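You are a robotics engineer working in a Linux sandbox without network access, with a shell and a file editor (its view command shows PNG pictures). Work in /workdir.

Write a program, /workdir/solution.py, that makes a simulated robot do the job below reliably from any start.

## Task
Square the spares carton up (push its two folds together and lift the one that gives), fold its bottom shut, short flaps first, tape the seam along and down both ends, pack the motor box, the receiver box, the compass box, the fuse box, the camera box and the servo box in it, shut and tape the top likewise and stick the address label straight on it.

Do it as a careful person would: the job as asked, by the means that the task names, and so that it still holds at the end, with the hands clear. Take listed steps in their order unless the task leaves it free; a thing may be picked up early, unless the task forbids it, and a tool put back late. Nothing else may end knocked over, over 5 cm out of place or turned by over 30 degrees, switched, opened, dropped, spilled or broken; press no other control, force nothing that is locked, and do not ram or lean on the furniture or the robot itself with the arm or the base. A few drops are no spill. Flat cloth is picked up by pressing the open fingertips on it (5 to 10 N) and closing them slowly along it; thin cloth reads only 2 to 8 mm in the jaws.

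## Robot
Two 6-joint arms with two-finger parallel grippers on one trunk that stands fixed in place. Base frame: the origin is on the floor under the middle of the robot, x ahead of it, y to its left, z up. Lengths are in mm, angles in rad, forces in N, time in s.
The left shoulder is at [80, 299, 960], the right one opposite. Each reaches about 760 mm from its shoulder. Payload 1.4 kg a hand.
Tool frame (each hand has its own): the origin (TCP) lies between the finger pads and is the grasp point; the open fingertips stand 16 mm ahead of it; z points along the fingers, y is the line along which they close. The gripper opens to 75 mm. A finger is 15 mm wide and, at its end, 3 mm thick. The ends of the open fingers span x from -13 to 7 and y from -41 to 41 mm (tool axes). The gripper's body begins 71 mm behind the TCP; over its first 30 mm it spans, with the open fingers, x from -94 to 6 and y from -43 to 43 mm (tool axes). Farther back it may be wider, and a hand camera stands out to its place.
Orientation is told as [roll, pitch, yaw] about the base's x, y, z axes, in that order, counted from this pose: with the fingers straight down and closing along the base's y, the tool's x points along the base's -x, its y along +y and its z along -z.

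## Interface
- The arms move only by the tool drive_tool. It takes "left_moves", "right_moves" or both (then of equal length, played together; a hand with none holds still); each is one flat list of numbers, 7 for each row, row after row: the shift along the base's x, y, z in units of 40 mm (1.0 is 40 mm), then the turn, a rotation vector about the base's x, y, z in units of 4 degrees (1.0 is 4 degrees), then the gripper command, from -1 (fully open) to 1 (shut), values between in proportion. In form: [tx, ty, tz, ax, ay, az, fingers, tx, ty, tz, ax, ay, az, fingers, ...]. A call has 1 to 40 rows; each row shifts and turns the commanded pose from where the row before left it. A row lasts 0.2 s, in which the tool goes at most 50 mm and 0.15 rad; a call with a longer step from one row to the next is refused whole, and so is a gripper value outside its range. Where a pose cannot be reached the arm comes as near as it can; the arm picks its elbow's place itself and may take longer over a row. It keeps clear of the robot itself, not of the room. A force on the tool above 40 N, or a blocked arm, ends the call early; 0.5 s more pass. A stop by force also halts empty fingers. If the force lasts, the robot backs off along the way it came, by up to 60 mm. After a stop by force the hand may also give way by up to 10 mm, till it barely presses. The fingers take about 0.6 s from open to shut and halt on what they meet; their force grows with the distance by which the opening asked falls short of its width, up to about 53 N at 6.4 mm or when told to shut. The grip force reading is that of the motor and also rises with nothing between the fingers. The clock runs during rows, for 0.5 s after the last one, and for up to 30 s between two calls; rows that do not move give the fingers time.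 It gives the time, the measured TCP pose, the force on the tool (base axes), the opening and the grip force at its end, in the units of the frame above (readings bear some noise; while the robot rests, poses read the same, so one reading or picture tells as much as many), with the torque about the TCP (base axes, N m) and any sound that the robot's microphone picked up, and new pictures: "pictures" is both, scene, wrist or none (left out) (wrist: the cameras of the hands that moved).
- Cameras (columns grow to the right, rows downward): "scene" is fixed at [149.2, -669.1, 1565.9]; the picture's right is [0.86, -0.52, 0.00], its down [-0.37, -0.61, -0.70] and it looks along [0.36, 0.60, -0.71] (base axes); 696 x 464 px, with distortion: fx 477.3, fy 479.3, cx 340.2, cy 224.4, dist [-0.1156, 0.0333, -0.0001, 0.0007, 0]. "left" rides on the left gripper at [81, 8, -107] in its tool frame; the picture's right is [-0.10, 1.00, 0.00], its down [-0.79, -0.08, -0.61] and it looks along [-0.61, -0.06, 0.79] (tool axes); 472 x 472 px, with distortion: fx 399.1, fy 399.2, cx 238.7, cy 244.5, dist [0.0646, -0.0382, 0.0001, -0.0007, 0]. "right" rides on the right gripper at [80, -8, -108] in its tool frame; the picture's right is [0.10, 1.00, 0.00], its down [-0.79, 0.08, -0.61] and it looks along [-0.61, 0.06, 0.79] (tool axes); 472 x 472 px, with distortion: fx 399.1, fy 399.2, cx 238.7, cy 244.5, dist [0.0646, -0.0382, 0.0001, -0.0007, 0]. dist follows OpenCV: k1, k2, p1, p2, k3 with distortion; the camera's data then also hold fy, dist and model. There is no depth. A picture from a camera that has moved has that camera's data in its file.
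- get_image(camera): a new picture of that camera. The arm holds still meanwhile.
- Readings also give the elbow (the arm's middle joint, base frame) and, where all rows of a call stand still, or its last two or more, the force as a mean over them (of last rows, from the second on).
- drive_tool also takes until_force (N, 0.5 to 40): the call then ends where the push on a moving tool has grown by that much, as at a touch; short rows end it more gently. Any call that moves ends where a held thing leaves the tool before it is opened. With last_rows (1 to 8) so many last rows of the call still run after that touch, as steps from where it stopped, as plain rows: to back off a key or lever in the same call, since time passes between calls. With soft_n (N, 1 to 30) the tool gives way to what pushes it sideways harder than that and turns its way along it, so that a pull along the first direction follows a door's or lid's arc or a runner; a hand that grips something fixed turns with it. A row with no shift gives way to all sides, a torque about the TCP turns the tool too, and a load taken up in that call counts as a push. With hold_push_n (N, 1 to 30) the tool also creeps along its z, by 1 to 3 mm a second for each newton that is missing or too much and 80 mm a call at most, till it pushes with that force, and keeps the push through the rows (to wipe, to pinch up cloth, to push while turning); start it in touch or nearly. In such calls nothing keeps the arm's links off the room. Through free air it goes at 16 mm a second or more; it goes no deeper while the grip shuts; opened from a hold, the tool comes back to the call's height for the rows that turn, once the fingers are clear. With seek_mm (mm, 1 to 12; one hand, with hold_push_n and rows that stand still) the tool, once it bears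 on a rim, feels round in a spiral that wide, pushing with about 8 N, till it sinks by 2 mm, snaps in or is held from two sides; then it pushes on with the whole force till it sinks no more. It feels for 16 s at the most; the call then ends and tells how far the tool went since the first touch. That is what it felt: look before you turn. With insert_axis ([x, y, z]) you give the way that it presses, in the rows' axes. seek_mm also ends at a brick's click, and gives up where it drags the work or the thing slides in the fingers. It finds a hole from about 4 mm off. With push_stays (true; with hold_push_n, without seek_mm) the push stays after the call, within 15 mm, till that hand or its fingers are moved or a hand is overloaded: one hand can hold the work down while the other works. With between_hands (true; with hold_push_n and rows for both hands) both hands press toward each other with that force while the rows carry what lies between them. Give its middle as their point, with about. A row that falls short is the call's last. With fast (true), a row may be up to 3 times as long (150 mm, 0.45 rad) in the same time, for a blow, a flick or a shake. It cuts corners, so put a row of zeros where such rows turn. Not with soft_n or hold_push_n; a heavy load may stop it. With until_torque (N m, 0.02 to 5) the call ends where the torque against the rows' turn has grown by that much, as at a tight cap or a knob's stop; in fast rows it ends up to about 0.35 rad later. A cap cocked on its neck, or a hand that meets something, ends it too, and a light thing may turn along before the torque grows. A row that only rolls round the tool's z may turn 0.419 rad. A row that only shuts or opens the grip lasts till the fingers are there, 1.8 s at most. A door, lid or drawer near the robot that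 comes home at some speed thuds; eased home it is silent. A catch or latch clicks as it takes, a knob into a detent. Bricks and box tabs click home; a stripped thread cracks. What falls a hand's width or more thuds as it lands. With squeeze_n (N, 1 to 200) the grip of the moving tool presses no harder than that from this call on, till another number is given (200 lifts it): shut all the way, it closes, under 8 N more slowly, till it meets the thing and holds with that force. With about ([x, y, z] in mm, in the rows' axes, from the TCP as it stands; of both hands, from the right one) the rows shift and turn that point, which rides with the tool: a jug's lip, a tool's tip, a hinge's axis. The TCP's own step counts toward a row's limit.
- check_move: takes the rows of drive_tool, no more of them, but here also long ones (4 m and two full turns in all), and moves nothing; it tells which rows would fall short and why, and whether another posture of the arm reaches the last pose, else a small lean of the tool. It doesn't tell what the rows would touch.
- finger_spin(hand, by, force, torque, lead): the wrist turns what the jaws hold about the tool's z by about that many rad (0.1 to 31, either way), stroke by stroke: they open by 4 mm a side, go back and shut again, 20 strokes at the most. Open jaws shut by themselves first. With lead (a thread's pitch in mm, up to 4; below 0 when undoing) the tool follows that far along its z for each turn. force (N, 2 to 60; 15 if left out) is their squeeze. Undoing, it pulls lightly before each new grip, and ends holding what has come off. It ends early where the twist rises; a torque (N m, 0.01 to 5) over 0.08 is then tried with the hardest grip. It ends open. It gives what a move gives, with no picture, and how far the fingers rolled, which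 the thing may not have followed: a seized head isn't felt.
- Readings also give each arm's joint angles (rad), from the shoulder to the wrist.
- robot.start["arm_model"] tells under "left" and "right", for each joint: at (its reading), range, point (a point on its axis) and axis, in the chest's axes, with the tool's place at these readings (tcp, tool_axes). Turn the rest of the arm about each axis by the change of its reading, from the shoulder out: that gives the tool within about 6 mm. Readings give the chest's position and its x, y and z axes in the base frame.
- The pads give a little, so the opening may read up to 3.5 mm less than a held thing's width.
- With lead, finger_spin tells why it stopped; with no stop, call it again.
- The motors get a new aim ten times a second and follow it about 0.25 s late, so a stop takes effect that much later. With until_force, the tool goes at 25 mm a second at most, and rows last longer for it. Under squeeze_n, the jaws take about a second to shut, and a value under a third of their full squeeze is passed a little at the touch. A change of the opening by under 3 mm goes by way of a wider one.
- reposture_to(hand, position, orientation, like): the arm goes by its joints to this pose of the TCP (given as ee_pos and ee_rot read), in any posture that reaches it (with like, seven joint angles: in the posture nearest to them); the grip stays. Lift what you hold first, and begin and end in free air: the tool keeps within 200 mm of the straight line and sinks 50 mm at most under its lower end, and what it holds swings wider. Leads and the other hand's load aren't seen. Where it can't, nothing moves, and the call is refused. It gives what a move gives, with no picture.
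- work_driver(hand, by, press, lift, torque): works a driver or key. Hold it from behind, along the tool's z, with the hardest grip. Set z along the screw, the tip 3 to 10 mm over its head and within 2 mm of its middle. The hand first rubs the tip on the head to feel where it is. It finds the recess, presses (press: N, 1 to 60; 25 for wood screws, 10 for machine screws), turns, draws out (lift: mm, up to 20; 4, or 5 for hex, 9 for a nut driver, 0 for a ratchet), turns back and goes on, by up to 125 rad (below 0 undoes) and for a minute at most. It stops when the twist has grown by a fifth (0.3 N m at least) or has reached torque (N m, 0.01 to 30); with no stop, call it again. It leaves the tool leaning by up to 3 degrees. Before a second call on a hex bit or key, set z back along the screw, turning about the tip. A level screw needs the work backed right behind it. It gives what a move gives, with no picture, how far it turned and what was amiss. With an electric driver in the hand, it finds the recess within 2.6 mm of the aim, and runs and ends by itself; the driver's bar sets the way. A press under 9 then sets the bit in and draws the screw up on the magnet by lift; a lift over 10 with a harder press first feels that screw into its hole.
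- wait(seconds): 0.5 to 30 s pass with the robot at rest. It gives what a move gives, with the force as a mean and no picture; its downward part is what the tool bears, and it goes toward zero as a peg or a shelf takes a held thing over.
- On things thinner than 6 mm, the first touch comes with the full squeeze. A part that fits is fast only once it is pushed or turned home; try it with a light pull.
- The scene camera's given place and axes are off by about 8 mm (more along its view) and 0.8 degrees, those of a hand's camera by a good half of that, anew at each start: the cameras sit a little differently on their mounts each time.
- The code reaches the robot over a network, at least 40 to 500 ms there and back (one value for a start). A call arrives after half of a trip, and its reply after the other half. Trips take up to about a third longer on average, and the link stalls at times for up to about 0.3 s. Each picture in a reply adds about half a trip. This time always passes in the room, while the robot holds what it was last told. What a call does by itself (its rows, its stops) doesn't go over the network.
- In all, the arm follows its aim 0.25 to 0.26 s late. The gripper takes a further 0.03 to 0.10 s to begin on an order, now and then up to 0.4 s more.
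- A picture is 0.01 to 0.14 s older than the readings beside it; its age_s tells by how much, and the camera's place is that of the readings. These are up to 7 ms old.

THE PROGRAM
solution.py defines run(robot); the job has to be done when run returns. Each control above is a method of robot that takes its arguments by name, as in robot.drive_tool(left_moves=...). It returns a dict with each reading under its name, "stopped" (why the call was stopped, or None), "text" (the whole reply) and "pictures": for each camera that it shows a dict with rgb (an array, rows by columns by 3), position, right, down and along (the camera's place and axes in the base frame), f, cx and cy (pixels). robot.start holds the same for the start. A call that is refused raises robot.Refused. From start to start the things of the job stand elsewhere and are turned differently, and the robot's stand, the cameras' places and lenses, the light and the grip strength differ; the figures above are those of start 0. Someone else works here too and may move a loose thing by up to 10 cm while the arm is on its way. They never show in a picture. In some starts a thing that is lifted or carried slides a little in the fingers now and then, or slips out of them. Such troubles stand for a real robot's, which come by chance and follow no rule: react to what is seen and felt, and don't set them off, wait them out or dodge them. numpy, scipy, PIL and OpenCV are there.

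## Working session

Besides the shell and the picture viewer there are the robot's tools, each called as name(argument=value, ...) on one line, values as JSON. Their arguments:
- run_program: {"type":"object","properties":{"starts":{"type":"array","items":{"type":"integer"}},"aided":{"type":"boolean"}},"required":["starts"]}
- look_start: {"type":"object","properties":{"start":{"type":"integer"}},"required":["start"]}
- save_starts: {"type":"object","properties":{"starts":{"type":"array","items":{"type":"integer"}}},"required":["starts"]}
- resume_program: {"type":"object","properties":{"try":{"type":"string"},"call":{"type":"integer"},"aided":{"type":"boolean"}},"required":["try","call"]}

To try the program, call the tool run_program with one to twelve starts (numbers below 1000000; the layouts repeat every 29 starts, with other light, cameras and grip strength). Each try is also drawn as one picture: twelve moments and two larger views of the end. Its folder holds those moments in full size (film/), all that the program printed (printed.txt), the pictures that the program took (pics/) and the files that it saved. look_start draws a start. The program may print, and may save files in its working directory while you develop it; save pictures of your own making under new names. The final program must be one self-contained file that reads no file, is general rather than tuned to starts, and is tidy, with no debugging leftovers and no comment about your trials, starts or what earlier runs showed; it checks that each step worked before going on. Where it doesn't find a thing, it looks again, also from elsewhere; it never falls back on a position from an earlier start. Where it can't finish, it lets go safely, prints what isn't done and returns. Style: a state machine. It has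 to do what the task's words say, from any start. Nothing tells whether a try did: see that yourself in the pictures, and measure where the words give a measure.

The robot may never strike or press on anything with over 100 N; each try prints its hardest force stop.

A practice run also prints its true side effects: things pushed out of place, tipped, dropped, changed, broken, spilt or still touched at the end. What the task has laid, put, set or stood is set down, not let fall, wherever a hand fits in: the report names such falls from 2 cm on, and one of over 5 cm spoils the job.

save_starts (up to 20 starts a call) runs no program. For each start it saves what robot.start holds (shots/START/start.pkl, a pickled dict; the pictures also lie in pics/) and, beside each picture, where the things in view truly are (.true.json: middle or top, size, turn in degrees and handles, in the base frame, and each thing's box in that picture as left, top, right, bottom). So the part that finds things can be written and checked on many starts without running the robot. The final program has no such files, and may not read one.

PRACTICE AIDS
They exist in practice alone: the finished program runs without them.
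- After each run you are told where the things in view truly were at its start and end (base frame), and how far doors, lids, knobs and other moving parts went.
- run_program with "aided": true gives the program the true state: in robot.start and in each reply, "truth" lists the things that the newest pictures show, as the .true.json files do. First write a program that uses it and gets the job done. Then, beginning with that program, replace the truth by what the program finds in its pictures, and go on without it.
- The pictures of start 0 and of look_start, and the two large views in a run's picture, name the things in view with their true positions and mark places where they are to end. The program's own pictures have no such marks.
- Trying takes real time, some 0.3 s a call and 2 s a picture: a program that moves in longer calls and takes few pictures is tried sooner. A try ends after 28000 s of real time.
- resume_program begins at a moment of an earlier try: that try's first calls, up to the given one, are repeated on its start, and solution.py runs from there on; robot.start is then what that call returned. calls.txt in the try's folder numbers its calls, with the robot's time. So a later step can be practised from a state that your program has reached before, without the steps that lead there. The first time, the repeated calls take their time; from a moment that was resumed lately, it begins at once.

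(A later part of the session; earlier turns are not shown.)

View /workdir/v/a.png

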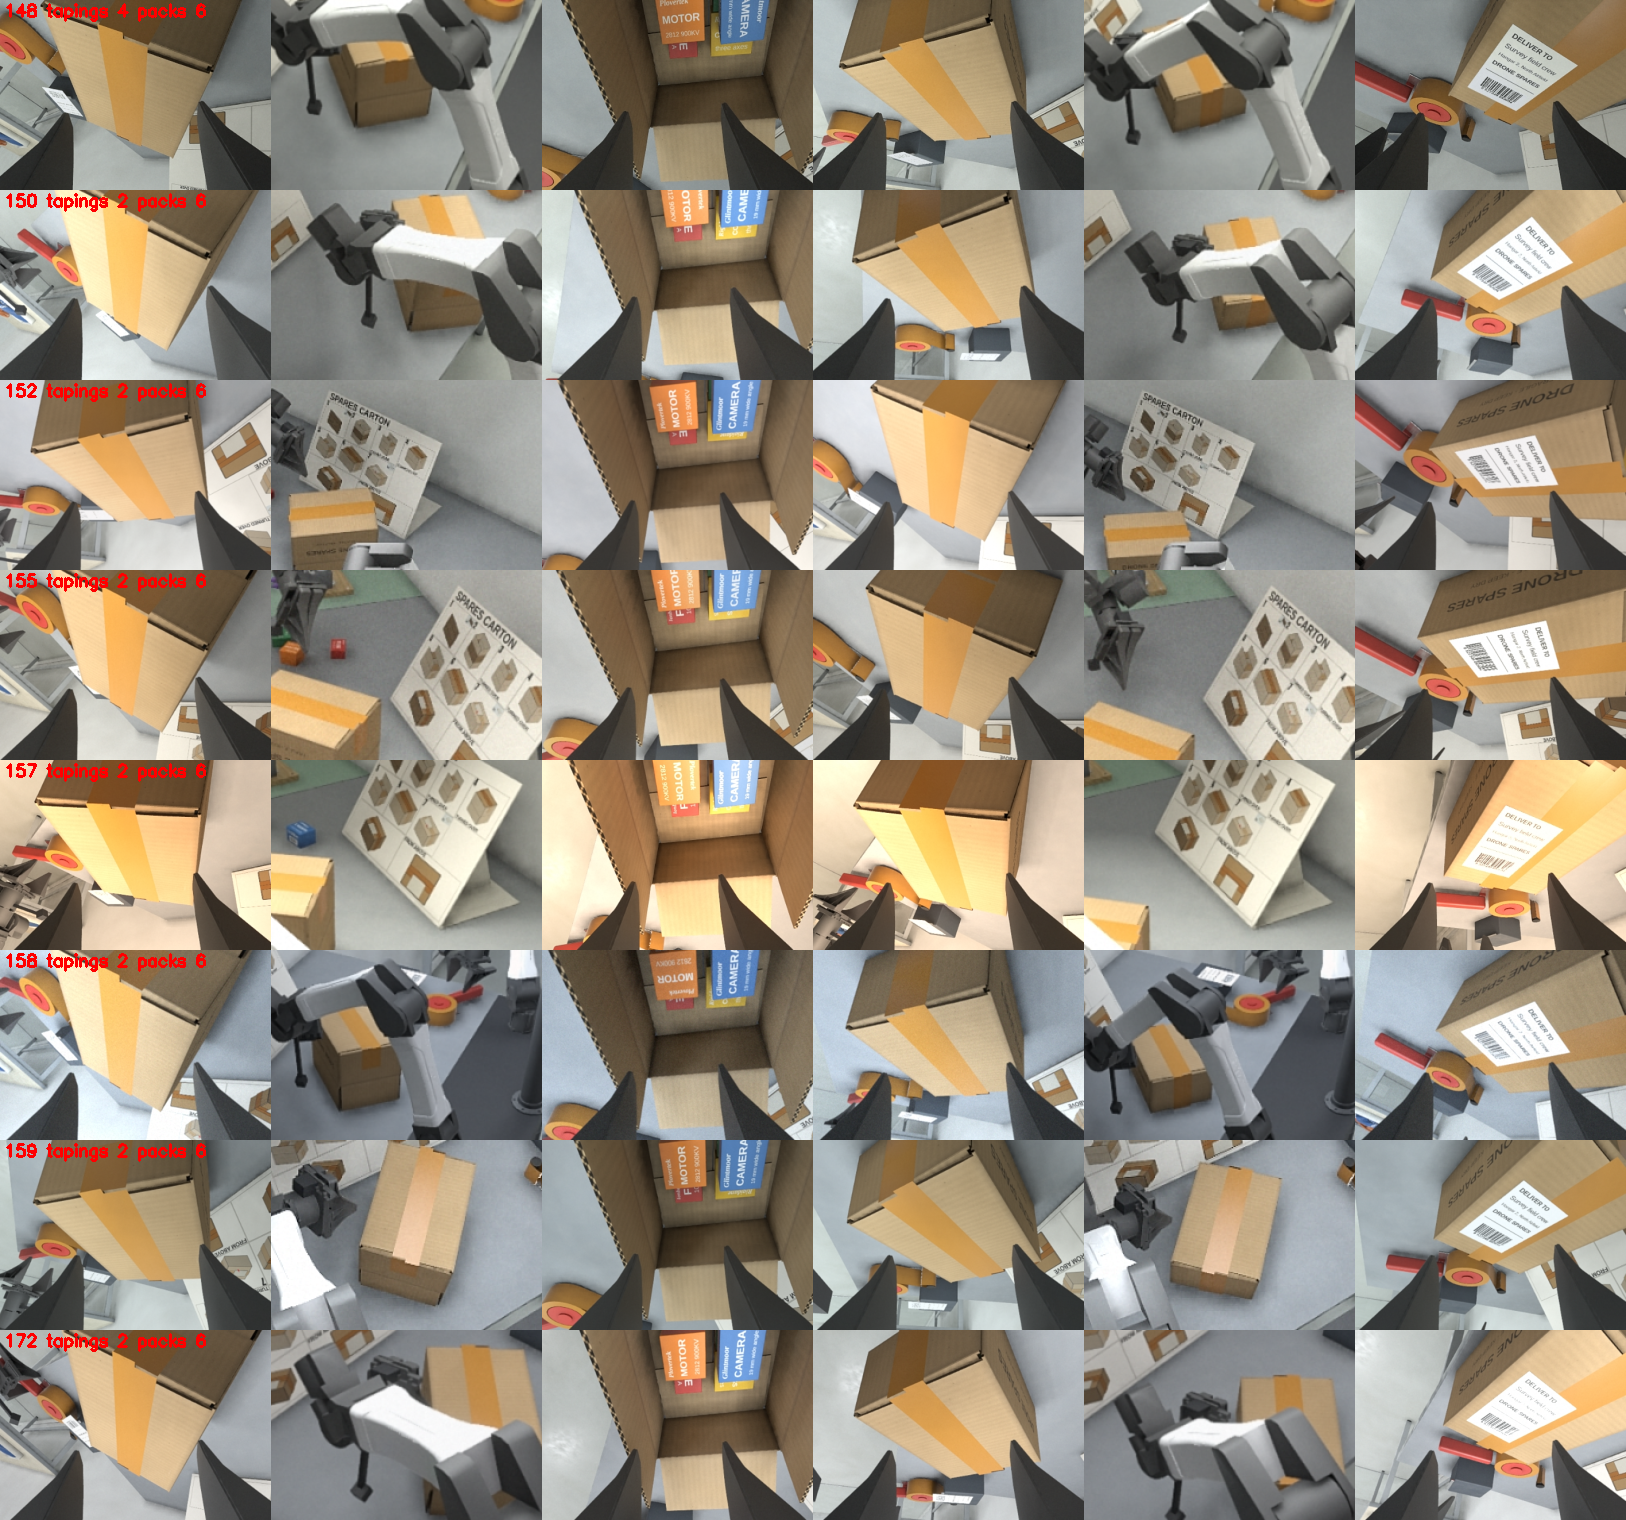

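```bash
cd /workdir && cat src/d_bench.py; cat dev/vf.py dev/ve.py
```

```text
from c_sight import *  # build: skip


# ---------------------------------------------------------------- finding, taking and setting down

SURVEY = [(210, 470, 940, -20, 50, -60), (200, 440, 910, -50, 50, -30), (490, 250, 1020, -70, 60, 40), (430, 70, 940, 0, 80, 20),
          (280, 100, 880, -50, 60, -30), (340, 200, 910, 50, 50, 30), (220, 510, 970, -40, 70, -20)]
ON_TABLE = vec(30, 30, 0, 0, 0, 20)
SQUEEZE = {'left': 16, 'right': 200}
CARRY_HEIGHT = {'left': 45, 'right': 130}
FLAT_HEIGHT, FLAT_SHEAR = TABLE + 6.1, 2.2
HAUNTS = [(Thing('sheet', vec(720, 30, TABLE), np.eye(3)), (160, 280), 15),
          (Carton('carton', vec(450, 80, FLAT_HEIGHT), turn(-Z * np.pi / 2), FLAT_SHEAR), (250, 250), 180),
          (Thing('gun', vec(600, -330, TABLE + 29), np.eye(3)), (220, 220), 50),
          (Thing('feeder', vec(500, -450, TABLE + 75), np.eye(3)), (250, 200), 50),
          *((Thing(name, vec(490, 290, TABLE), np.eye(3)), (300, 330), 180) for name in BOXES)]


def mirrored(side, x, y, z, course, dip, roll):
    """An open hand's aim, given as for the left hand."""
    return Aim.at(vec(x, y * SIDE[side], z), pointing(course * SIDE[side], dip, roll * SIDE[side]), 75)


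def doubt_of(thing):
    """How far a thing on the table may be from a guess, in each of its ways to vary."""
    if thing.name != 'carton':
        vertical = abs(thing.axes[2]) > 0.7
        return np.r_[30 * ~vertical, 20.0 * vertical]
    if thing.shear < 5:
        return np.r_[ON_TABLE, [0.3] * 9]
    if thing.lying:
        return np.r_[ON_TABLE, 15, [2] * 8]
    return np.r_[30, 0.5, 30, 0, 20, 0, 8, [2] * 4, np.where(thing.flaps[4:] > 75, 3, 12)]


@dataclass
class Hold:
    """A thing in a hand: how it lay before, and how it is gripped."""
    lay: Thing
    grip: Grip


class Bench(Mover):
    """Keeps track of where the things are, looks for them and moves them about."""

    def __init__(self, robot):
        super().__init__(robot)
        self.sight = Sight()
        self.things = {'unknown': Thing('unknown', TABLE * Z, np.eye(3))}
        self.held = {}
        self.guesses = []
        self.casts = {camera: [] for camera in DOUBTS}
        self.surveyed = [View(camera, picture, self.arms, self.casts[camera]) for camera, picture in robot.start['pictures'].items()]

    def obstacles(self, *but):
        return [*TRUNK, *(b for name, thing in self.things.items() if name not in but for b in thing.blocks)]

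    def overhangs(self):
        """The room under the carton's upper flaps, out of which a hand cannot rise."""
        carton = self.things['carton']
        return [replace(b, middle=b.middle - drop * Z) for b in carton.blocks[8:] for drop in (35, 70) if not carton.lying]

    def rest(self, *sides):
        self.travel(**{side: mirrored(side, 290, 400, 990, -15, 62, 0) for side in sides if side not in self.held})

    def view(self, camera):
        view = View(camera, self.robot.get_image(camera=camera)['pictures'][camera], self.arms, self.casts[camera])
        view.settle(self.sight.errors)
        return view

    def gaze(self, side, target, distance, dips=(35, 65), afresh=False):
        """A picture from the nearest pose (or, afresh, from any) in which a hand's camera has the target in free view."""
        arm, blocks = self.arms[side], self.obstacles()
        point = MOUNTS[side][0] + distance * swing(Z, -X, 23)
        aims = [Aim.at(target, pointing(bearing(target - arm.chain.foot) + course, dip, roll) @ about(1, rad(23)), 75, point=point)
                for course, dip, roll in self.random.uniform((-90, dips[0], -90), (90, dips[1], 90), (700, 3))]
        eyes = np.array([aim.place + aim.axes @ MOUNTS[side][0] for aim in aims])
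        hidden = sum(b.hides(target, eyes) for thing in self.things.values() if norm(thing.middle - target) > 60 for b in thing.blocks)
        effort = self.random.uniform(0, 5, len(aims)) if afresh else self.effort(side, aims)
        self.travel(**{side: aims[np.argmax(np.minimum(self.slack(side, aims, blocks), 25) - 20 * (hidden > 0) - effort)]})
        return self.view(side)

    def effort(self, side, aims):
        """Roughly the seconds that it takes to get to each aim."""
        arm = self.arms[side]
        q = arm.chain.posture(np.array([aim.place for aim in aims]), np.array([aim.axes for aim in aims]))[0]
        return 1.5 * norm(q - arm.joints, axis=1)

    def look_round(self, askew):
        """Takes pictures of the whole table with both hands."""
        self.travel(right=mirrored('right', *SURVEY[-1]))
        for side in SIDE:
            for pose in SURVEY:
                self.travel(**{side: self.arms[side].eased(mirrored(side, *pose + vec(0, 0, 0, askew, 0, 0)))})
                self.surveyed.append(self.view(side))
        self.surveyed.append(self.view('scene'))

    def search(self, views, reaches):
        """Looks for every thing all over its part of the table; gives those that show well."""
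        found = {}
        for thing, span, degrees in HAUNTS:
            shun = [b for other in found.values() for b in other.blocks]
            for askew in (0, 25, -25):
                guess = self.sight.seek(thing, views, span, degrees, shun)
                if thing.name == 'sheet':
                    support = max(self.sight.showing(guess, view) for view in views)
                else:
                    finding, = self.sight.fit(views, [(guess.slid(guess.middle, askew), doubt_of(guess))], found.values(), reaches)
                    guess, support = finding.thing, finding.support
                if support > 0.5:
                    found[thing.name] = guess
                    break
        return found

    def take_stock(self):
        """Finds the things in the survey's pictures, and from them the errors of the arms and the cameras."""
        views, sight = self.surveyed, Sight()
        self.sight = sight
        by_camera = {camera: [view for view in views if view.camera == camera] for camera in DOUBTS}
        for side in SIDE:
            sight.find_tips(side, by_camera[side])
        for view in views:
            view.settle(sight.errors)
        known = [thing for thing in self.search(by_camera['scene'], (5, 3, 3)).values() if thing.name != 'sheet']
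        if not known:
            raise Trouble('nothing shows in the scene camera')
        for side in SIDE:
            sight.align(side, by_camera[side], known)
        sight.fit(views, [(thing, doubt_of(thing)) for thing in known], reaches=(16, 12, 8, 5), calibrate=True)
        found = self.search(views, (16, 12, 8, 5, 3))
        missing = [thing.name for thing, *_ in HAUNTS if thing.name not in found]
        if missing:
            raise Trouble('not found: ' + ', '.join(missing))
        carton = found['carton']
        found['carton'] = max([carton, carton.slid(carton.place, 180)], key=lambda guess: slit_contrast(guess, views))
        findings = sight.fit(views, [(thing, doubt_of(thing)) for thing in found.values()], reaches=(8, 5, 3, 3), calibrate=True)
        self.things, self.surveyed = {finding.thing.name: finding.thing for finding in findings}, []
        for side, arm in self.arms.items():
            arm.chain = true_chain(side, sight.errors[side])
            arm.aim = arm.aim_of(arm.wanted, arm.aim.opening)

    def locate(self, views, guesses, spans=(0, 40, 130), enough=0.7):
        """The best fit to the views at or near one of the guesses at a thing, or None; it is kept as the thing's place."""
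        others = [thing for name, thing in self.things.items() if name != guesses[0].name]

        def fitted(start, *reaches):
            return self.sight.fit(views, [(start, doubt_of(start))], others, (*reaches, 8, 5, 3, 3))[0]

        for span in spans:
            best = max(fitted(self.sight.seek(guess, views, (span, span), span / 2) if span else guess, 24, 16, 12) for guess in guesses)
            for x, y, degrees in self.random.normal(size=(6, 3)) * (4, 4, 1.5):
                if 0.5 < best.support < 0.96:
                    best = max(best, fitted(best.thing.slid(best.thing.middle + (x, y, 0), degrees)))
            if best.support > enough and best.count > 12 and best.doubt[:3].max() < 4:
                self.things[best.thing.name] = best.thing
                return best.thing

    def find(self, side, name, views=()):
        """Looks for a thing in the given pictures, and then from other places."""
        known = self.things[name]
        found = views and self.locate(views, [known], (0, 40))
        views = []
        for distance, dips in [(280, (35, 65)), (240, (35, 65)), (330, (60, 85)), (380, (35, 65))]:
            if not found:
                views = [self.gaze(side, known.middle, distance, dips, afresh=bool(views)), *views[:1]]
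                found = self.locate([*views, self.view('scene')], known.lies(), (180, 300) if name in BOXES else (0, 130, 250))
        if not found:
            raise Trouble(f'the {name} is not to be seen')
        return found

    def expect(self, carton, *others):
        """Notes how the carton should come out of a step, and how else it might."""
        self.things['carton'], self.guesses = carton, [carton, *others]

    def find_carton(self):
        """Measures the carton with all three cameras, unless nothing has happened to it since it was last measured."""
        views = []
        for enough, spans in [(0.86, (0, 40)), (0.75, (0, 40, 130)), (0.7, (0, 40, 130, 250))]:
            if self.guesses:
                views = [*views[-3:], *(self.gaze(side, self.guesses[0].place, 340, afresh=bool(views)) for side in SIDE), self.view('scene')]
                if self.locate(views, self.guesses, spans, enough):
                    self.guesses = []
        if self.guesses:
            raise Trouble('the carton does not look as it should')
        return self.things['carton']

    def carton_stays(self):
        """Whether the cameras, from where they are, still see the carton in its place; if not, its new place is kept."""
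        known = self.things['carton']
        seen = self.locate([self.view(camera) for camera in DOUBTS], [known], enough=0.62)
        if not seen:
            raise Trouble('the carton does not look as it should')
        if norm((seen.place - known.place)[:2]) < 6 and abs(seen.seam - known.seam) < 2.5:
            self.things['carton'] = known
        return self.things['carton'] is known

    def above(self, side, aim, height):
        return self.arms[side].eased(aim.backed(20).shifted(height * Z))

    def best_grip(self, side, thing, grips, *but):
        """Of grips with their drawbacks, the best one: the room that it has, the thing named to suit it, and the grip."""
        options = [(like, grip, drawback) for like in thing.likes() for grip, drawback in grips]
        aims = [grip.on(like, 75) for like, grip, _ in options]
        slack = self.slack(side, aims, self.obstacles(thing.name, *but) + self.overhangs())
        best = np.argmax(2 * np.minimum(slack, 7) + np.minimum(slack, 18) / 2 - self.effort(side, aims) - [option[2] for option in options])
        return slack[best], *options[best][:2]

    def pick(self, side, name, grips):
        """Goes over a thing, makes sure that it still lies there, grips it and lifts it."""
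        arm = self.arms[side]
        for _ in range(4):
            slack, thing, grip = self.best_grip(side, self.things[name], grips)
            if slack < 1:
                raise Trouble(f'no room to grip the {name}')
            self.travel(**{side: self.above(side, grip.on(thing, 75), 45)})
            self.things[name] = thing
            seen = self.find(side, name, [self.view(side)])
            aim = grip.on(seen, 75)
            over = self.above(side, aim, 45)
            if norm(over.place - arm.aim.place) < 15 and norm(turn_of(over.axes @ arm.aim.axes.T)) < 0.25:
                break
        else:
            raise Trouble(f'the {name} does not stay in its place')
        self.move(speed=90, rest=1, **{side: [self.above(side, aim, 25), aim.toward(over, 0.2), aim.gently()]})
        self.fingers(side, 0, 3, SQUEEZE[side])
        if abs(arm.width - grip.width) > 6:
            self.fingers(side, min(arm.width + 14, 75))
            self.move(**{side: over.opened(arm.aim.opening)})
            raise Trouble(f'the {name} is not squarely in the jaws')
        self.held[side], arm.load = Hold(self.things.pop(name), grip.squared()), grip.squared().load(name)
        self.move(speed=70, **{side: [arm.eased(arm.aim.shifted(20 * Z), 4), self.above(side, arm.aim, CARRY_HEIGHT[side])]})
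        self.regard_hold(side)

    def holds(self, side):
        return abs(self.arms[side].width - self.held[side].grip.width) < 8

    def play(self, rows, **options):
        super().play(rows, **options)
        for side, hold in self.held.items():
            if not self.holds(side):
                raise Trouble(f'the {hold.lay.name} has slipped out of the jaws')

    def regard_hold(self, side, *cameras):
        """Measures how the held thing sits in the jaws; it may have slid or pivoted. Further cameras take their bearings from the carton."""
        arm, hold = self.arms[side], self.held[side]
        views, across = [self.view(camera) for camera in (side, 'scene', *cameras)], abs(hold.grip.axes[:, 1])
        doubt, findings = np.r_[8 - (7 - arm.load.weight) * across, 0.7 + 4 * across], []
        marks = {'carton': (self.things['carton'], np.zeros(15))} if cameras else {}
        others = [thing for name, thing in self.things.items() if name not in marks]
        for pivots in [(0, 6, -6), (16, -16), (30, -30, 50, -50)]:
            for pivot in pivots:
                guess = replace(hold.grip, axes=hold.grip.axes @ about(1, rad(pivot))).thing(hold.lay.name, arm.now())
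                finding = self.sight.fit(views, [(guess, doubt), *marks.values()], others, (28, 18, 12, 8, 5, 3, 3))[0]
                grip = Grip.of(finding.thing, arm.now(), hold.grip.width)
                findings.append((finding.support - min(norm(turn_of(grip.axes @ hold.grip.axes.T)), 0.2) * 0.8, grip))
            worth, grip = max(findings, key=lambda pair: pair[0])
            if worth > 0.75:
                break
        if worth > 0.62:
            hold.grip, arm.load = grip, grip.load(hold.lay.name)
        return hold.grip

    def put(self, side, goal):
        """Sets the held thing down in the given pose and takes the hand off it."""
        arm = self.arms[side]
        self.travel(**{side: self.above(side, self.held[side].grip.on(goal), CARRY_HEIGHT[side])})
        aim = self.regard_hold(side).on(goal)
        self.move(speed=70, **{side: [arm.eased(aim.shifted(10 * Z)), arm.eased(aim.shifted(-2 * Z), margin=0.01).gently()]})
        self.things[goal.name] = goal
        self.release(side, 75)
        self.move(**{side: self.above(side, arm.aim, 45)})

    def release(self, side, opening):
        arm = self.arms[side]
        arm.load = Load()
        del self.held[side]
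        with suppress(Trouble):
            self.move(rest=1, **{side: arm.aim})
        self.fingers(side, opening, 3)
"""proof sheet: per run bottom seam (left, right cam), packed carton, top seam (left, right), label"""
import sys,cv2,glob,re,os,numpy as np
H=int(os.environ.get('H',230)); rows=[]
for run in sys.argv[1:]:
    R=glob.glob(f'/workdir/runs/{run}*')[0]; P=sorted((int(os.path.basename(f).split('_')[0]),os.path.basename(f).split('_')[1][0],f) for f in glob.glob(R+'/pics/*.png'))
    def pat(i,s,g): return i+len(s)<=len(P) and all(P[i+k][1]==c for k,c in enumerate(s)) and all(P[i+k+1][0]-P[i+k][0] in d for k,d in enumerate(g))
    T=[i for i in range(len(P)-4) if pat(i,'rslrs',[(1,),(1,),range(14,40),(1,)])]
    after=[next(j for j in range(i+3,len(P)) if pat(j,'lrs',[(2,3),(1,)])) for i in T]
    gaps=np.diff(after); k=int(gaps.argmax()); b,t=after[k],after[-1]
    F=[i for i in range(b,after[k+1]) if pat(i,'slrlsl',[(1,),(1,),(1,),(1,),range(5,15)])]
    tiles=[b,b-1,F[-1]+5,t,t-1,max(i for i in range(len(P)) if P[i][1]=='l')]
    ims=[cv2.resize((cv2.imread(P[i][2])[:330] if P[i][1]!='s' else cv2.imread(P[i][2])[115:275,275:504]),(H*472//330,H),interpolation=cv2.INTER_AREA) for n,i in enumerate(tiles)]
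    cv2.putText(ims[0],f"{R.split('start')[1]} tapings {len(T)} packs {len(F)}",(4,16),0,.55,(0,0,255),2); rows.append(np.hstack(ims))
cv2.imwrite('/workdir/v/a.png',np.vstack(rows))
"""right end of the finished carton in the scene camera"""
import sys,cv2,glob,json,numpy as np
ims=[]
for R in sorted(glob.glob(f'/workdir/runs/{sys.argv[1]}*')):
    f=sorted(glob.glob(R+'/film/*.png'))[-1]; im=cv2.imread(f); g=sorted(glob.glob(R+'/pics/*scene*.json')); c=json.load(open(g[0])); c=c.get('camera',c) if isinstance(c.get('camera'),dict) else c
    p=(np.array([435,-10,800])-c['position'])@np.array([c['right'],c['down'],c['along']]).T; k=im.shape[1]/696; u,v=(p[:2]/p[2]*c['f']+(c['cx'],c['cy']))*k
    t=cv2.resize(cv2.getRectSubPix(im,(int(170*k),)*2,(u,v)),(320,320),interpolation=cv2.INTER_CUBIC); t=np.uint8(255*(t/255)**.7); cv2.putText(t,R.split('start')[1],(4,16),0,.55,(0,0,255),2); ims.append(t)
ims+=[0*t]*(-len(ims)%5)
cv2.imwrite('/workdir/v/a.png',np.vstack([np.hstack(ims[i:i+5]) for i in range(0,len(ims),5)]))
```

```bash
cd /workdir && cat runs/062_start152/printed.txt; echo; cat runs/062_start148/printed.txt; ls runs/062_start152/pics | grep png | head -70 | tr '\n' ' '; cat src/c_sight.py
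```

```text
survey: not found: carton
survey: not found: carton
survey: a place is out of reach of the left arm
open_carton: a move ended early: stopped in row 3 (left hand): the force on the tool passed its limit at 40 N (the readings are from after the stop); the commanded pose is now the measured one

tape_seam: the tape does not stick
tape_seam: the tape has torn
000_left.png 000_right.png 000_scene.png 004_left.png 006_left.png 009_left.png 011_left.png 014_left.png 016_left.png 019_left.png 021_right.png 024_right.png 026_right.png 029_right.png 031_right.png 033_right.png 036_right.png 037_scene.png 049_left.png 051_left.png 054_left.png 056_left.png 059_left.png 061_left.png 064_left.png 066_right.png 069_right.png 071_right.png 074_right.png 076_right.png 078_right.png 081_right.png 082_scene.png 094_left.png 096_left.png 108_left.png 110_left.png 113_left.png 115_left.png 117_left.png 120_left.png 122_left.png 124_right.png 126_right.png 129_right.png 131_right.png 134_right.png 136_right.png 138_right.png 139_scene.png 140_right.png 142_scene.png 144_right.png 148_right.png 149_scene.png 151_right.png 152_scene.png 157_right.png 158_scene.png 160_left.png 164_left.png 165_scene.png 167_left.png 168_scene.png 174_left.png 179_left.png 180_scene.png 182_left.png 183_scene.png 189_left.png from b_things import *  # build: skip


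# ---------------------------------------------------------------- seeing

MOUNTS = {'left': (vec(79.8, 8.1, -107.9), turn([-0.4971, -0.5479, 1.6013])),
          'right': (vec(79.8, -8.1, -107.9), turn([-0.5337, -0.4848, 1.4151]))}
SAG = np.r_[np.zeros(8), -1.6, 0, rad(-0.78)]
CHAIN_DOUBT = np.r_[rad([0.6, 0.4, 0.4, 2.7, 2, 2.5]), 8, 3, 1, rad([0.25, 0.35])]
MOUNT_DOUBT = vec(3, 3, 5.5, 0.006, 0.006, 0.006)
DOUBTS = {'scene': vec(10, 10, 15, 0.016, 0.016, 0.016), **dict.fromkeys(SIDE, np.r_[MOUNT_DOUBT, CHAIN_DOUBT])}
PLAY = {'scene': vec(1, 1, 2, 0.001, 0.001, 0.001), **dict.fromkeys(SIDE, vec(1, 1, 1, 0.004, 0.004, 0.004))}
HUES = {'red': (2, 15, 0.55), 'orange': (22, 13, 0.65), 'tape': (39, 24, 0.6), 'card': (34, 20, 0.33), 'yellow': (49, 15, 0.65),
        'green': (132, 46, 0.36), 'blue': (215, 24, 0.52), 'purple': (278, 38, 0.42)}
SEEN_TIP = vec(3.5, 2.8, 16.8)


def true_chain(side, errors):
    return Chain(side, SAG + errors[..., 6:])


def sample(image, pixels):
    return map_coordinates(image, [pixels[..., 1], pixels[..., 0]], order=1, mode='nearest')


class View:
    """One picture, freed of distortion and colour cast, with the camera's pose as the robot reads it."""

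    def __init__(self, camera, picture, arms, casts):
        self.camera = camera
        self.focal, self.centre = vec(picture['f'], picture.get('fy', picture['f'])), vec(picture['cx'], picture['cy'])
        lens = np.array([[self.focal[0], 0, self.centre[0]], [0, self.focal[1], self.centre[1]], [0, 0, 1]])
        self.size = picture['rgb'].shape[1::-1]
        maps = cv2.initUndistortRectifyMap(lens, vec(*picture.get('dist', [0] * 5)), None, lens, self.size, cv2.CV_32FC1)
        rgb = cv2.remap(np.float32(picture['rgb']), *maps, cv2.INTER_LINEAR, borderMode=cv2.BORDER_REPLICATE)
        rgb = cv2.GaussianBlur(rgb, (0, 0), 0.7) + 1
        grey = rgb[(rgb.min(-1) > 0.82 * rgb.max(-1)) & (abs(rgb.max(-1) - 160) < 85)]
        grey = grey if len(grey) > 3000 else np.full((1, 3), 150.0)
        casts.append(np.median(grey / grey.mean(1, keepdims=True), 0))
        self.rgb = np.float32(rgb / np.median(casts[:12], 0) / np.median(grey))
        self.hue, self.saturation, self.value = cv2.split(cv2.cvtColor(self.rgb, cv2.COLOR_RGB2HSV))
        self.given = vec(*picture['position']), turn(turn_of(np.column_stack([picture[k] for k in ('right', 'down', 'along')])))
        self.arms = {side: (arm.joints, arm.width) for side, arm in arms.items()}
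        self.play = PLAY[camera]
        if camera in SIDE:
            self.play = self.play * (1 + norm(arms[camera].aim.force) / 4 + arms[camera].load.weight / 2)
            axes = self.given[1] @ MOUNTS[camera][1].T
            self.joints = Chain(camera).posture(self.given[0] - axes @ MOUNTS[camera][0], axes)[0]
        self.place, self.axes = self.given
        self.open = np.ones(self.value.shape, np.float32)
        self.tints = {}

    def eye(self, errors):
        """The camera's true pose, given the errors of its mount and, for a hand's camera, of the joints."""
        place, axes = self.given
        if self.camera in SIDE:
            place, axes = true_chain(self.camera, errors).tool(self.joints)
            place, axes = place + axes @ MOUNTS[self.camera][0], axes @ MOUNTS[self.camera][1]
        return place + axes @ errors[:3], axes @ turn(errors[3:6])

    def settle(self, errors):
        """Takes the camera's true pose and marks where the robot's own arms are in the way."""
        self.place, self.axes = self.eye(errors[self.camera])
        self.open[:] = 0
        self.open[7:-7, 7:-7] = 1
        for side, (joints, width) in self.arms.items():
            if side == self.camera:
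                place, axes = true_chain(side, errors[side]).tool(self.joints)
                finger = np.array([(x, width / 2 + y, z) for z, xs, ys in [(18, (-12, 6), (-2, 5)), (-42, (-50, 8), (-2, 27)),
                                                                           (-71, (-94, 8), (-3, 28))] for x in xs for y in ys])
                for solid in (finger, finger * vec(1, -1, 1), block((-42, 0, -80), (104, 130, 26)).corners()):
                    cv2.fillConvexPoly(self.open, cv2.convexHull(np.int32(self.pixels(place + solid @ axes.T))), 0)
                continue
            middles, radii = true_chain(side, errors[side]).balls(joints, width)
            for pixel, depth, radius in zip(self.pixels(middles[0]), self.depths(middles[0]), radii):
                if depth > radius:
                    cv2.circle(self.open, np.int32(pixel), int((radius + 14) * self.focal[0] / depth), 0, -1)

    def depths(self, points):
        return (points - self.place) @ self.axes[:, 2]

    def pixels(self, points):
        local = (points - self.place) @ self.axes
        return local[..., :2] / np.maximum(local[..., 2:], 10) * self.focal + self.centre

    def tint(self, name):
        """How much each pixel has a colour, from 0 to 1."""
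        if name not in self.tints:
            if name in HUES:
                hue, width, full = HUES[name]
                share = np.clip(1.25 * self.saturation / full - 0.25, 0, 1) * np.clip((width - abs(wrap(self.hue - hue))) / 6, 0, 1)
            elif name in SHEET_PROBES:
                share = np.clip(0.5 + (0.82 - self.rgb[..., 2] / self.rgb[..., 0]) * (4 if name == 'ink' else -4), 0, 1)
            else:
                share = (0.85 - self.value) / 0.4 if name == 'dark' else (self.value - 0.6) / 0.9
                share = np.clip(share, 0, 1) * np.clip(((0.45 if name == 'dark' else 0.3) - self.saturation) / 0.2, 0, 1)
            self.tints[name] = np.uint8(255 * share)
        return self.tints[name] / np.float32(255)

    def evidence(self, name):
        """1 where a colour shows, a little under 0 where it does not and 0 where nothing can be seen."""
        return cv2.GaussianBlur(np.clip(2.4 * self.tint(name) - 0.8, -0.2, 1) * self.open, (0, 0), 1.5)

    def outline(self, blocks):
        """Points that should show on the outlines of the blocks: two corners and a share for each, its normal and its block."""
        corners = [b.corners() for b in blocks]
        firsts, stacked = np.cumsum([0] + [len(c) for c in corners]), np.concatenate(corners)
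        pixels, ahead = self.pixels(stacked), self.depths(stacked) > 10
        covered, rows = {}, [np.zeros((0, 4))]
        for index, b in enumerate(blocks):
            own = slice(firsts[index], firsts[index + 1])
            if b.tint and ahead[own].any():
                hull = firsts[index] + cv2.convexHull(np.float32(pixels[own]), returnPoints=False)[:, 0]
                cover = covered.setdefault(b.tint, np.zeros_like(self.open))
                cv2.fillConvexPoly(cover, np.int32(pixels[hull] * 8), 1, shift=3)
                following = np.roll(hull, -1)
                lengths = norm(pixels[following] - pixels[hull], axis=1) * (ahead[hull] & ahead[following])
                marks = np.r_[0, np.cumsum(np.minimum(lengths, 400))]
                edge, share = np.divmod(np.interp(np.arange(2, marks[-1], 7), marks, range(len(marks))), 1)
                edge = edge.astype(int)
                keep = (np.minimum(share, 1 - share) * lengths[edge] > 2) | bool(b.radii)
                rows.append(np.c_[hull[edge], following[edge], share, np.full(len(edge), index)][keep])
        rows = np.concatenate(rows)
        a, b, owner = rows[:, [0, 1, 3]].astype(int).T
        points = stacked[a] + rows[:, 2:3] * (stacked[b] - stacked[a])
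        normals = (pixels[b] - pixels[a])[:, ::-1] * (1, -1)
        normals /= norm(normals, axis=1, keepdims=True) + 1e-9
        spots = self.pixels(points)
        shows = (sample(self.open, spots + 3 * normals) > 0.9) & (sample(self.open, spots - 3 * normals) > 0.9)
        for index, other in enumerate(blocks):
            own, others = shows & (owner == index), shows & (owner != index)
            shows[others] = ~other.hides(self.place, points[others])
            for step in (2.5, 6) if own.any() else ():
                shows[own] &= sample(covered[other.tint], spots[own] + step * normals[own]) < 0.3
        return a[shows], b[shows], rows[shows, 2:3], points[shows], normals[shows], owner[shows]

    def edges(self, tint, spots, normals, reach):
        """How far along its normal from each spot the colour ends (nan where it does not)."""
        steps = np.arange(-reach - 3, reach + 4)
        line = spots[:, None] + steps[:, None] * normals[:, None]
        share = sample(self.tint(tint), line)
        drop = (share[:, :-6] + share[:, 1:-5] + share[:, 2:-4] - share[:, 4:-2] - share[:, 5:-1] - share[:, 6:]) / 3
        drop *= sample(self.open, line[:, 6:])
        best = (drop * (1 - 0.4 * abs(steps[3:-3]) / reach)).argmax(1)
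        fine = steps[best + 3, None] + np.arange(-2, 2.1, 0.5)
        colours = np.stack([sample(self.rgb[..., k], spots[:, None] + fine[..., None] * normals[:, None]) for k in range(3)], -1)
        slope = (np.diff(colours, axis=1) ** 2).sum(-1) + 1e-9
        return np.where(drop[np.arange(len(best)), best] > 0.3, (slope * (fine[:, 1:] - 0.25)).sum(1) / slope.sum(1), np.nan)


@dataclass
class Finding:
    """A thing as the pictures show it, the number of outline points that should show and the share of them that does."""
    thing: Thing
    count: int
    support: float
    doubt: np.ndarray

    def __lt__(self, other):
        return self.support < other.support


class Sight:
    """Fits the things' shapes to pictures, and with them the errors of the cameras' mounts and of the joints."""

    def __init__(self):
        self.errors = {camera: np.zeros(len(doubt)) for camera, doubt in DOUBTS.items()}
        self.tips = {}
        self.random = np.random.default_rng(0)

    def find_tips(self, side, views):
        """The open fingertips are the highest points of what stays dark in all pictures of a hand."""
        light = np.uint8(230 * np.mean([np.minimum(view.value + view.saturation, 1.1) for view in views], 0))
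        tips = []
        for left in (85, 295):
            _, dark = cv2.threshold(light[155:275, left:left + 100], 0, 1, cv2.THRESH_BINARY_INV | cv2.THRESH_OTSU)
            _, labels, sizes, _ = cv2.connectedComponentsWithStats(cv2.morphologyEx(dark, cv2.MORPH_OPEN, None))
            rows, columns = np.nonzero(labels == 1 + sizes[1:, cv2.CC_STAT_AREA].argmax())
            tips.append((left + columns[rows < rows.min() + 4].mean(), 155 + rows.min()))
        self.tips[side] = (tips - views[0].centre) / views[0].focal
        self.errors[side][:3] = least_squares(lambda shift: self.tip_misses(side, np.r_[shift, 0, 0, 0]), np.zeros(3)).x

    def tip_misses(self, side, errors):
        place, axes = MOUNTS[side]
        local = (((SEEN_TIP + 37.5 * Y) * [(1, -1, 1), (1, 1, 1)] - place) @ axes - errors[:3]) @ turn(errors[3:6])
        return 400 * (local[:, :2] / local[:, 2:] - self.tips[side]).ravel()

    def probes(self, thing):
        """Points within the coloured parts of a thing, by colour."""
        if thing.name == 'sheet':
            return {tint: thing.place + points @ thing.axes.T for tint, points in SHEET_PROBES.items()}
        points = {}
        for b in thing.blocks:
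            if b.tint:
                corners = b.corners()[::7 if b.radii else 1]
                points.setdefault(b.tint, []).extend([*(b.middle + share * (corners - b.middle) for share in (0.92, 0.55))])
        return {tint: self.random.permutation(np.concatenate(found))[:90] for tint, found in points.items()}

    def best_of(self, score, tried, jitter, rounds=7):
        """Improves on the best of the tried guesses by ever smaller random changes."""
        for k in range(rounds):
            best = tried[np.argsort(-score(tried))[:60 // (k + 1)]]
            tried = np.r_[best, best[self.random.integers(len(best), size=500)] + self.random.normal(size=(500, len(jitter))) * jitter * 0.65 ** k]
        return tried[score(tried).argmax()]

    def seek(self, thing, views, span, degrees, shun=()):
        """The thing, slid by up to span (x, y) and turned by up to so many degrees to where its colours show best."""
        probes = {tint: points - thing.middle for tint, points in self.probes(thing).items()}
        maps = [(view, tint, view.evidence(tint)) for view in views for tint in probes]
        limits = vec(*span, degrees)

        def score(guesses):
            places = thing.middle + guesses * (1, 1, 0)
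            points = {tint: places[:, None] + p @ about(2, rad(guesses[:, 2])).swapaxes(1, 2) for tint, p in probes.items()}
            total = sum(cv2.remap(seen, np.float32(view.pixels(points[tint])), None, cv2.INTER_LINEAR).mean(1) for view, tint, seen in maps)
            return total - 99 * sum(b.distance(places) < 25 for b in shun) - 99 * (abs(guesses) > 1.3 * limits).any(1)

        count = int(np.clip(np.prod(span) / 20, 600, 6000))
        best = self.best_of(score, self.random.uniform(-1, 1, (count, 3)) * limits, np.minimum(limits / 3, (20, 20, 25)))
        return thing.slid(thing.middle + best, best[2])

    def showing(self, thing, view):
        """How well a thing's colours show at its place in a picture, up to 1."""
        return np.mean([sample(view.evidence(tint), view.pixels(points)).mean() for tint, points in self.probes(thing).items()])

    def align(self, side, views, things):
        """A first guess at an arm's joint errors: those with which known things fall on their colours in its pictures."""
        maps = [(view, view.evidence(tint), points) for thing in things for tint, points in self.probes(thing).items() for view in views]
        mount = MOUNTS[side][0] + MOUNTS[side][1] @ self.errors[side][:3]

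        def score(guesses):
            total = -0.03 * ((guesses / CHAIN_DOUBT) ** 2).sum(1)
            poses = {view: Chain(side, SAG + guesses).tool(view.joints) for view in views}
            for view, seen, points in maps:
                places, axes = poses[view]
                local = (points - (places + axes @ mount)[:, None]) @ (axes @ MOUNTS[side][1])
                pixels = local[..., :2] / np.maximum(local[..., 2:], 10) * view.focal + view.centre
                total += cv2.remap(seen, np.float32(pixels), None, cv2.INTER_LINEAR).sum(1) / 30
            return total

        self.errors[side][6:] = self.best_of(score, self.random.normal(size=(2000, 11)) * CHAIN_DOUBT, CHAIN_DOUBT / 2)

    def fit(self, views, wanted, others=(), reaches=(12, 8, 5, 3, 3), calibrate=False):
        """Fits outlines to edges. `wanted` pairs each thing with the doubt in each of its ways to vary."""
        sizes = [len(doubt) for _, doubt in wanted] + [6] * len(views) + [len(d) for d in DOUBTS.values()]
        slots = dict(zip([*range(len(wanted)), *views, *DOUBTS], np.split(np.arange(sum(sizes)), np.cumsum(sizes))))
        state = np.zeros(sum(sizes))
        for camera, doubt in DOUBTS.items():
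            state[slots[camera]] = self.errors[camera] / doubt

        def varied(k, step=0.0):
            return wanted[k][0].varied((state[slots[k]] + step) * wanted[k][1])

        def corners(thing):
            return np.concatenate([b.corners() for b in thing.blocks])

        for reach in reaches:
            things = [varied(k) for k in range(len(wanted))]
            blocks = [b for thing in things for b in thing.blocks]
            owners = np.repeat(range(len(things)), [len(thing.blocks) for thing in things])
            slopes = [np.array([(corners(varied(k, step)) - base) / 0.01 if doubt else 0 * base
                                for step, doubt in zip(0.01 * np.eye(sizes[k]), wanted[k][1])])
                      for k, base in enumerate(map(corners, things))]
            firsts = np.cumsum([0] + [slope.shape[1] for slope in slopes])
            rows, misses, whose = [], [], []
            for view in views:
                errors = self.errors[view.camera].copy()
                errors[:6] += state[slots[view]] * view.play
                view.settle({**self.errors, view.camera: errors})
                outline = view.outline(blocks + [replace(b, tint='') for thing in others for b in thing.blocks])
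                a, b, share, points, normals, owner = outline
                spots, miss = view.pixels(points), np.zeros(len(points))
                for index in set(owner):
                    miss[owner == index] = view.edges(blocks[index].tint, spots[owner == index], normals[owner == index], reach)
                pull = np.c_[normals * view.focal, -(normals * (spots - view.centre)).sum(1)] @ view.axes.T / view.depths(points)[:, None]
                row = np.zeros((len(points), len(state)))
                for k, slope in enumerate(slopes):
                    own = owners[owner] == k
                    moved = slope[:, a[own] - firsts[k]] * (1 - share[own]) + slope[:, b[own] - firsts[k]] * share[own]
                    row[np.ix_(own, slots[k])] = (moved * pull[own]).sum(-1).T
                slope = np.zeros((len(points), len(errors)))
                for k, step in enumerate(1e-4 * np.eye(len(errors) if calibrate else 6, len(errors))):
                    place, axes = view.eye(errors + step)
                    slope[:, k] = -(pull * (place - view.place + np.cross(turn_of(axes @ view.axes.T), points - view.place))).sum(1) / 1e-4
                row[:, slots[view]] = slope[:, :6] * view.play
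                row[:, slots[view.camera]] = slope * DOUBTS[view.camera] * calibrate
                rows.append(row), misses.append(miss), whose.append(owners[owner])
            for side in SIDE if calibrate else ():
                miss, row = self.tip_misses(side, self.errors[side]), np.zeros((4, len(state)))
                row[:, slots[side]] = np.array([self.tip_misses(side, self.errors[side] + step) - miss for step in np.diag(DOUBTS[side])]).T
                rows.append(row), misses.append(-miss), whose.append(np.full(4, -1))
            rows, misses, whose = map(np.concatenate, (rows, misses, whose))
            row, miss, edge, step = rows[~np.isnan(misses)], misses[~np.isnan(misses)], whose[~np.isnan(misses)] >= 0, 0 * state
            for scale in np.geomspace(reach, max(reach / 5, 0.8), 5):
                weights = np.where(edge, 1 / (1 + ((miss - row @ step) / scale) ** 2) / max(scale, 2) ** 2, 1)
                normal = row.T @ (row * weights[:, None]) + np.eye(len(state))
                step = np.linalg.solve(normal, row.T @ (weights * miss) - state)
            state += step
            for camera in DOUBTS if calibrate else ():
                self.errors[camera] = state[slots[camera]] * DOUBTS[camera]
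        good, doubts = abs(misses - rows @ step) < 2, np.sqrt(np.diag(np.linalg.inv(normal)))
        return [Finding(varied(k), (whose == k).sum(), good[whose == k].sum() / max((whose == k).sum(), 1), doubts[slots[k]] * doubt)
                for k, (_, doubt) in enumerate(wanted)]


def slit_contrast(carton, views):
    """How dark the slits between the flaps are where they should show on the flat carton."""
    points = np.array([[carton.at(-30 + across, end * along, 6) for across in range(-4, 5)] for end in (1, -1) for along in range(62, 122, 6)])
    contrasts = [0.0]
    for view in views:
        value = sample(view.value, view.pixels(points))
        contrasts.extend((1 - value.min(1) / value.max(1))[sample(view.open, view.pixels(points)).min(1) > 0.9])
    return np.median(contrasts)
```

```bash
cd /workdir && cat dev/sp.py; python3 dev/sp.py 062_start152 230 6 0s 0l 0r 4l 6l 9l 11l 14l 16l 19l 21r 24r 26r 29r 31r 33r 36r 37s; cat runs/062_start152/pics/004_left.json; head -50 runs/062_start152/calls.txt | cut -c1-200; ls runs/062_start152
```

```text
"""contact sheet of a run's own pics: sp.py RUN H cols 279l ..."""
import sys,cv2,glob,numpy as np
R=glob.glob(f'/workdir/runs/{sys.argv[1]}*')[0]; H=int(sys.argv[2]); cols=int(sys.argv[3]); ims=[]
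for a in sys.argv[4:]:
    c={'s':'scene','S':'scene','l':'left','r':'right'}[a[-1]]; im=cv2.imread(f'{R}/pics/{int(a[:-1]):03d}_{c}.png')
    if im is None: print('missing',a); continue
    if a[-1]=='s': im=im[60:320,150:410]
    im=cv2.resize(im,(int(im.shape[1]*H/im.shape[0]),H),interpolation=cv2.INTER_AREA if H<im.shape[0] else cv2.INTER_CUBIC)
    cv2.putText(im,a,(4,16),0,.55,(0,0,255),2); ims.append(im)
rows=[np.hstack(ims[i:i+cols]) for i in range(0,len(ims),cols)]; W=max(r.shape[1] for r in rows)
cv2.imwrite('/workdir/v/a.png',np.vstack([np.pad(r,((0,0),(0,W-r.shape[1]),(0,0))) for r in rows]))
{"position": [78.0, 445.2, 1003.9], "right": [-0.3913, 0.7605, -0.5183], "down": [0.1842, 0.6165, 0.7655], "along": [0.9016, 0.2041, -0.3813], "f": 399.1, "cx": 238.7, "cy": 244.5, "fy": 399.2, "dist": [0.0646, -0.0382, 0.0001, -0.0007, 0], "model": "radial", "age_s": 0.083}1 4.0 s drive_tool
2 6.6 s drive_tool
3 6.7 s get_image
4 9.4 s drive_tool
5 9.5 s get_image
6 13.0 s drive_tool
7 13.1 s get_image
8 16.9 s drive_tool
9 16.9 s get_image
10 19.1 s drive_tool
11 19.1 s get_image
12 21.8 s drive_tool
13 21.9 s get_image
14 25.2 s drive_tool
15 25.3 s get_image
16 28.0 s drive_tool
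17 28.1 s get_image
18 30.8 s drive_tool
19 30.8 s get_image
20 34.3 s drive_tool
21 34.4 s get_image
22 38.0 s drive_tool
23 38.1 s get_image
24 40.1 s drive_tool
25 40.2 s get_image
26 42.9 s drive_tool
27 43.0 s get_image
28 46.3 s drive_tool
29 46.4 s get_image
30 46.5 s get_image
31 57.0 s drive_tool
32 58.3 s drive_tool
33 59.3 s drive_tool
34 60.6 s drive_tool
35 62.4 s drive_tool
36 64.2 s drive_tool
37 66.0 s drive_tool
38 69.0 s drive_tool
39 69.1 s get_image
40 71.8 s drive_tool
41 71.9 s get_image
42 75.4 s drive_tool
43 75.5 s get_image
44 79.2 s drive_tool
45 79.3 s get_image
46 81.4 s drive_tool
47 81.5 s get_image
48 84.2 s drive_tool
49 84.2 s get_image
50 87.5 s drive_tool
calls.txt
film
film.png
pics
printed.txt
solution.py
```

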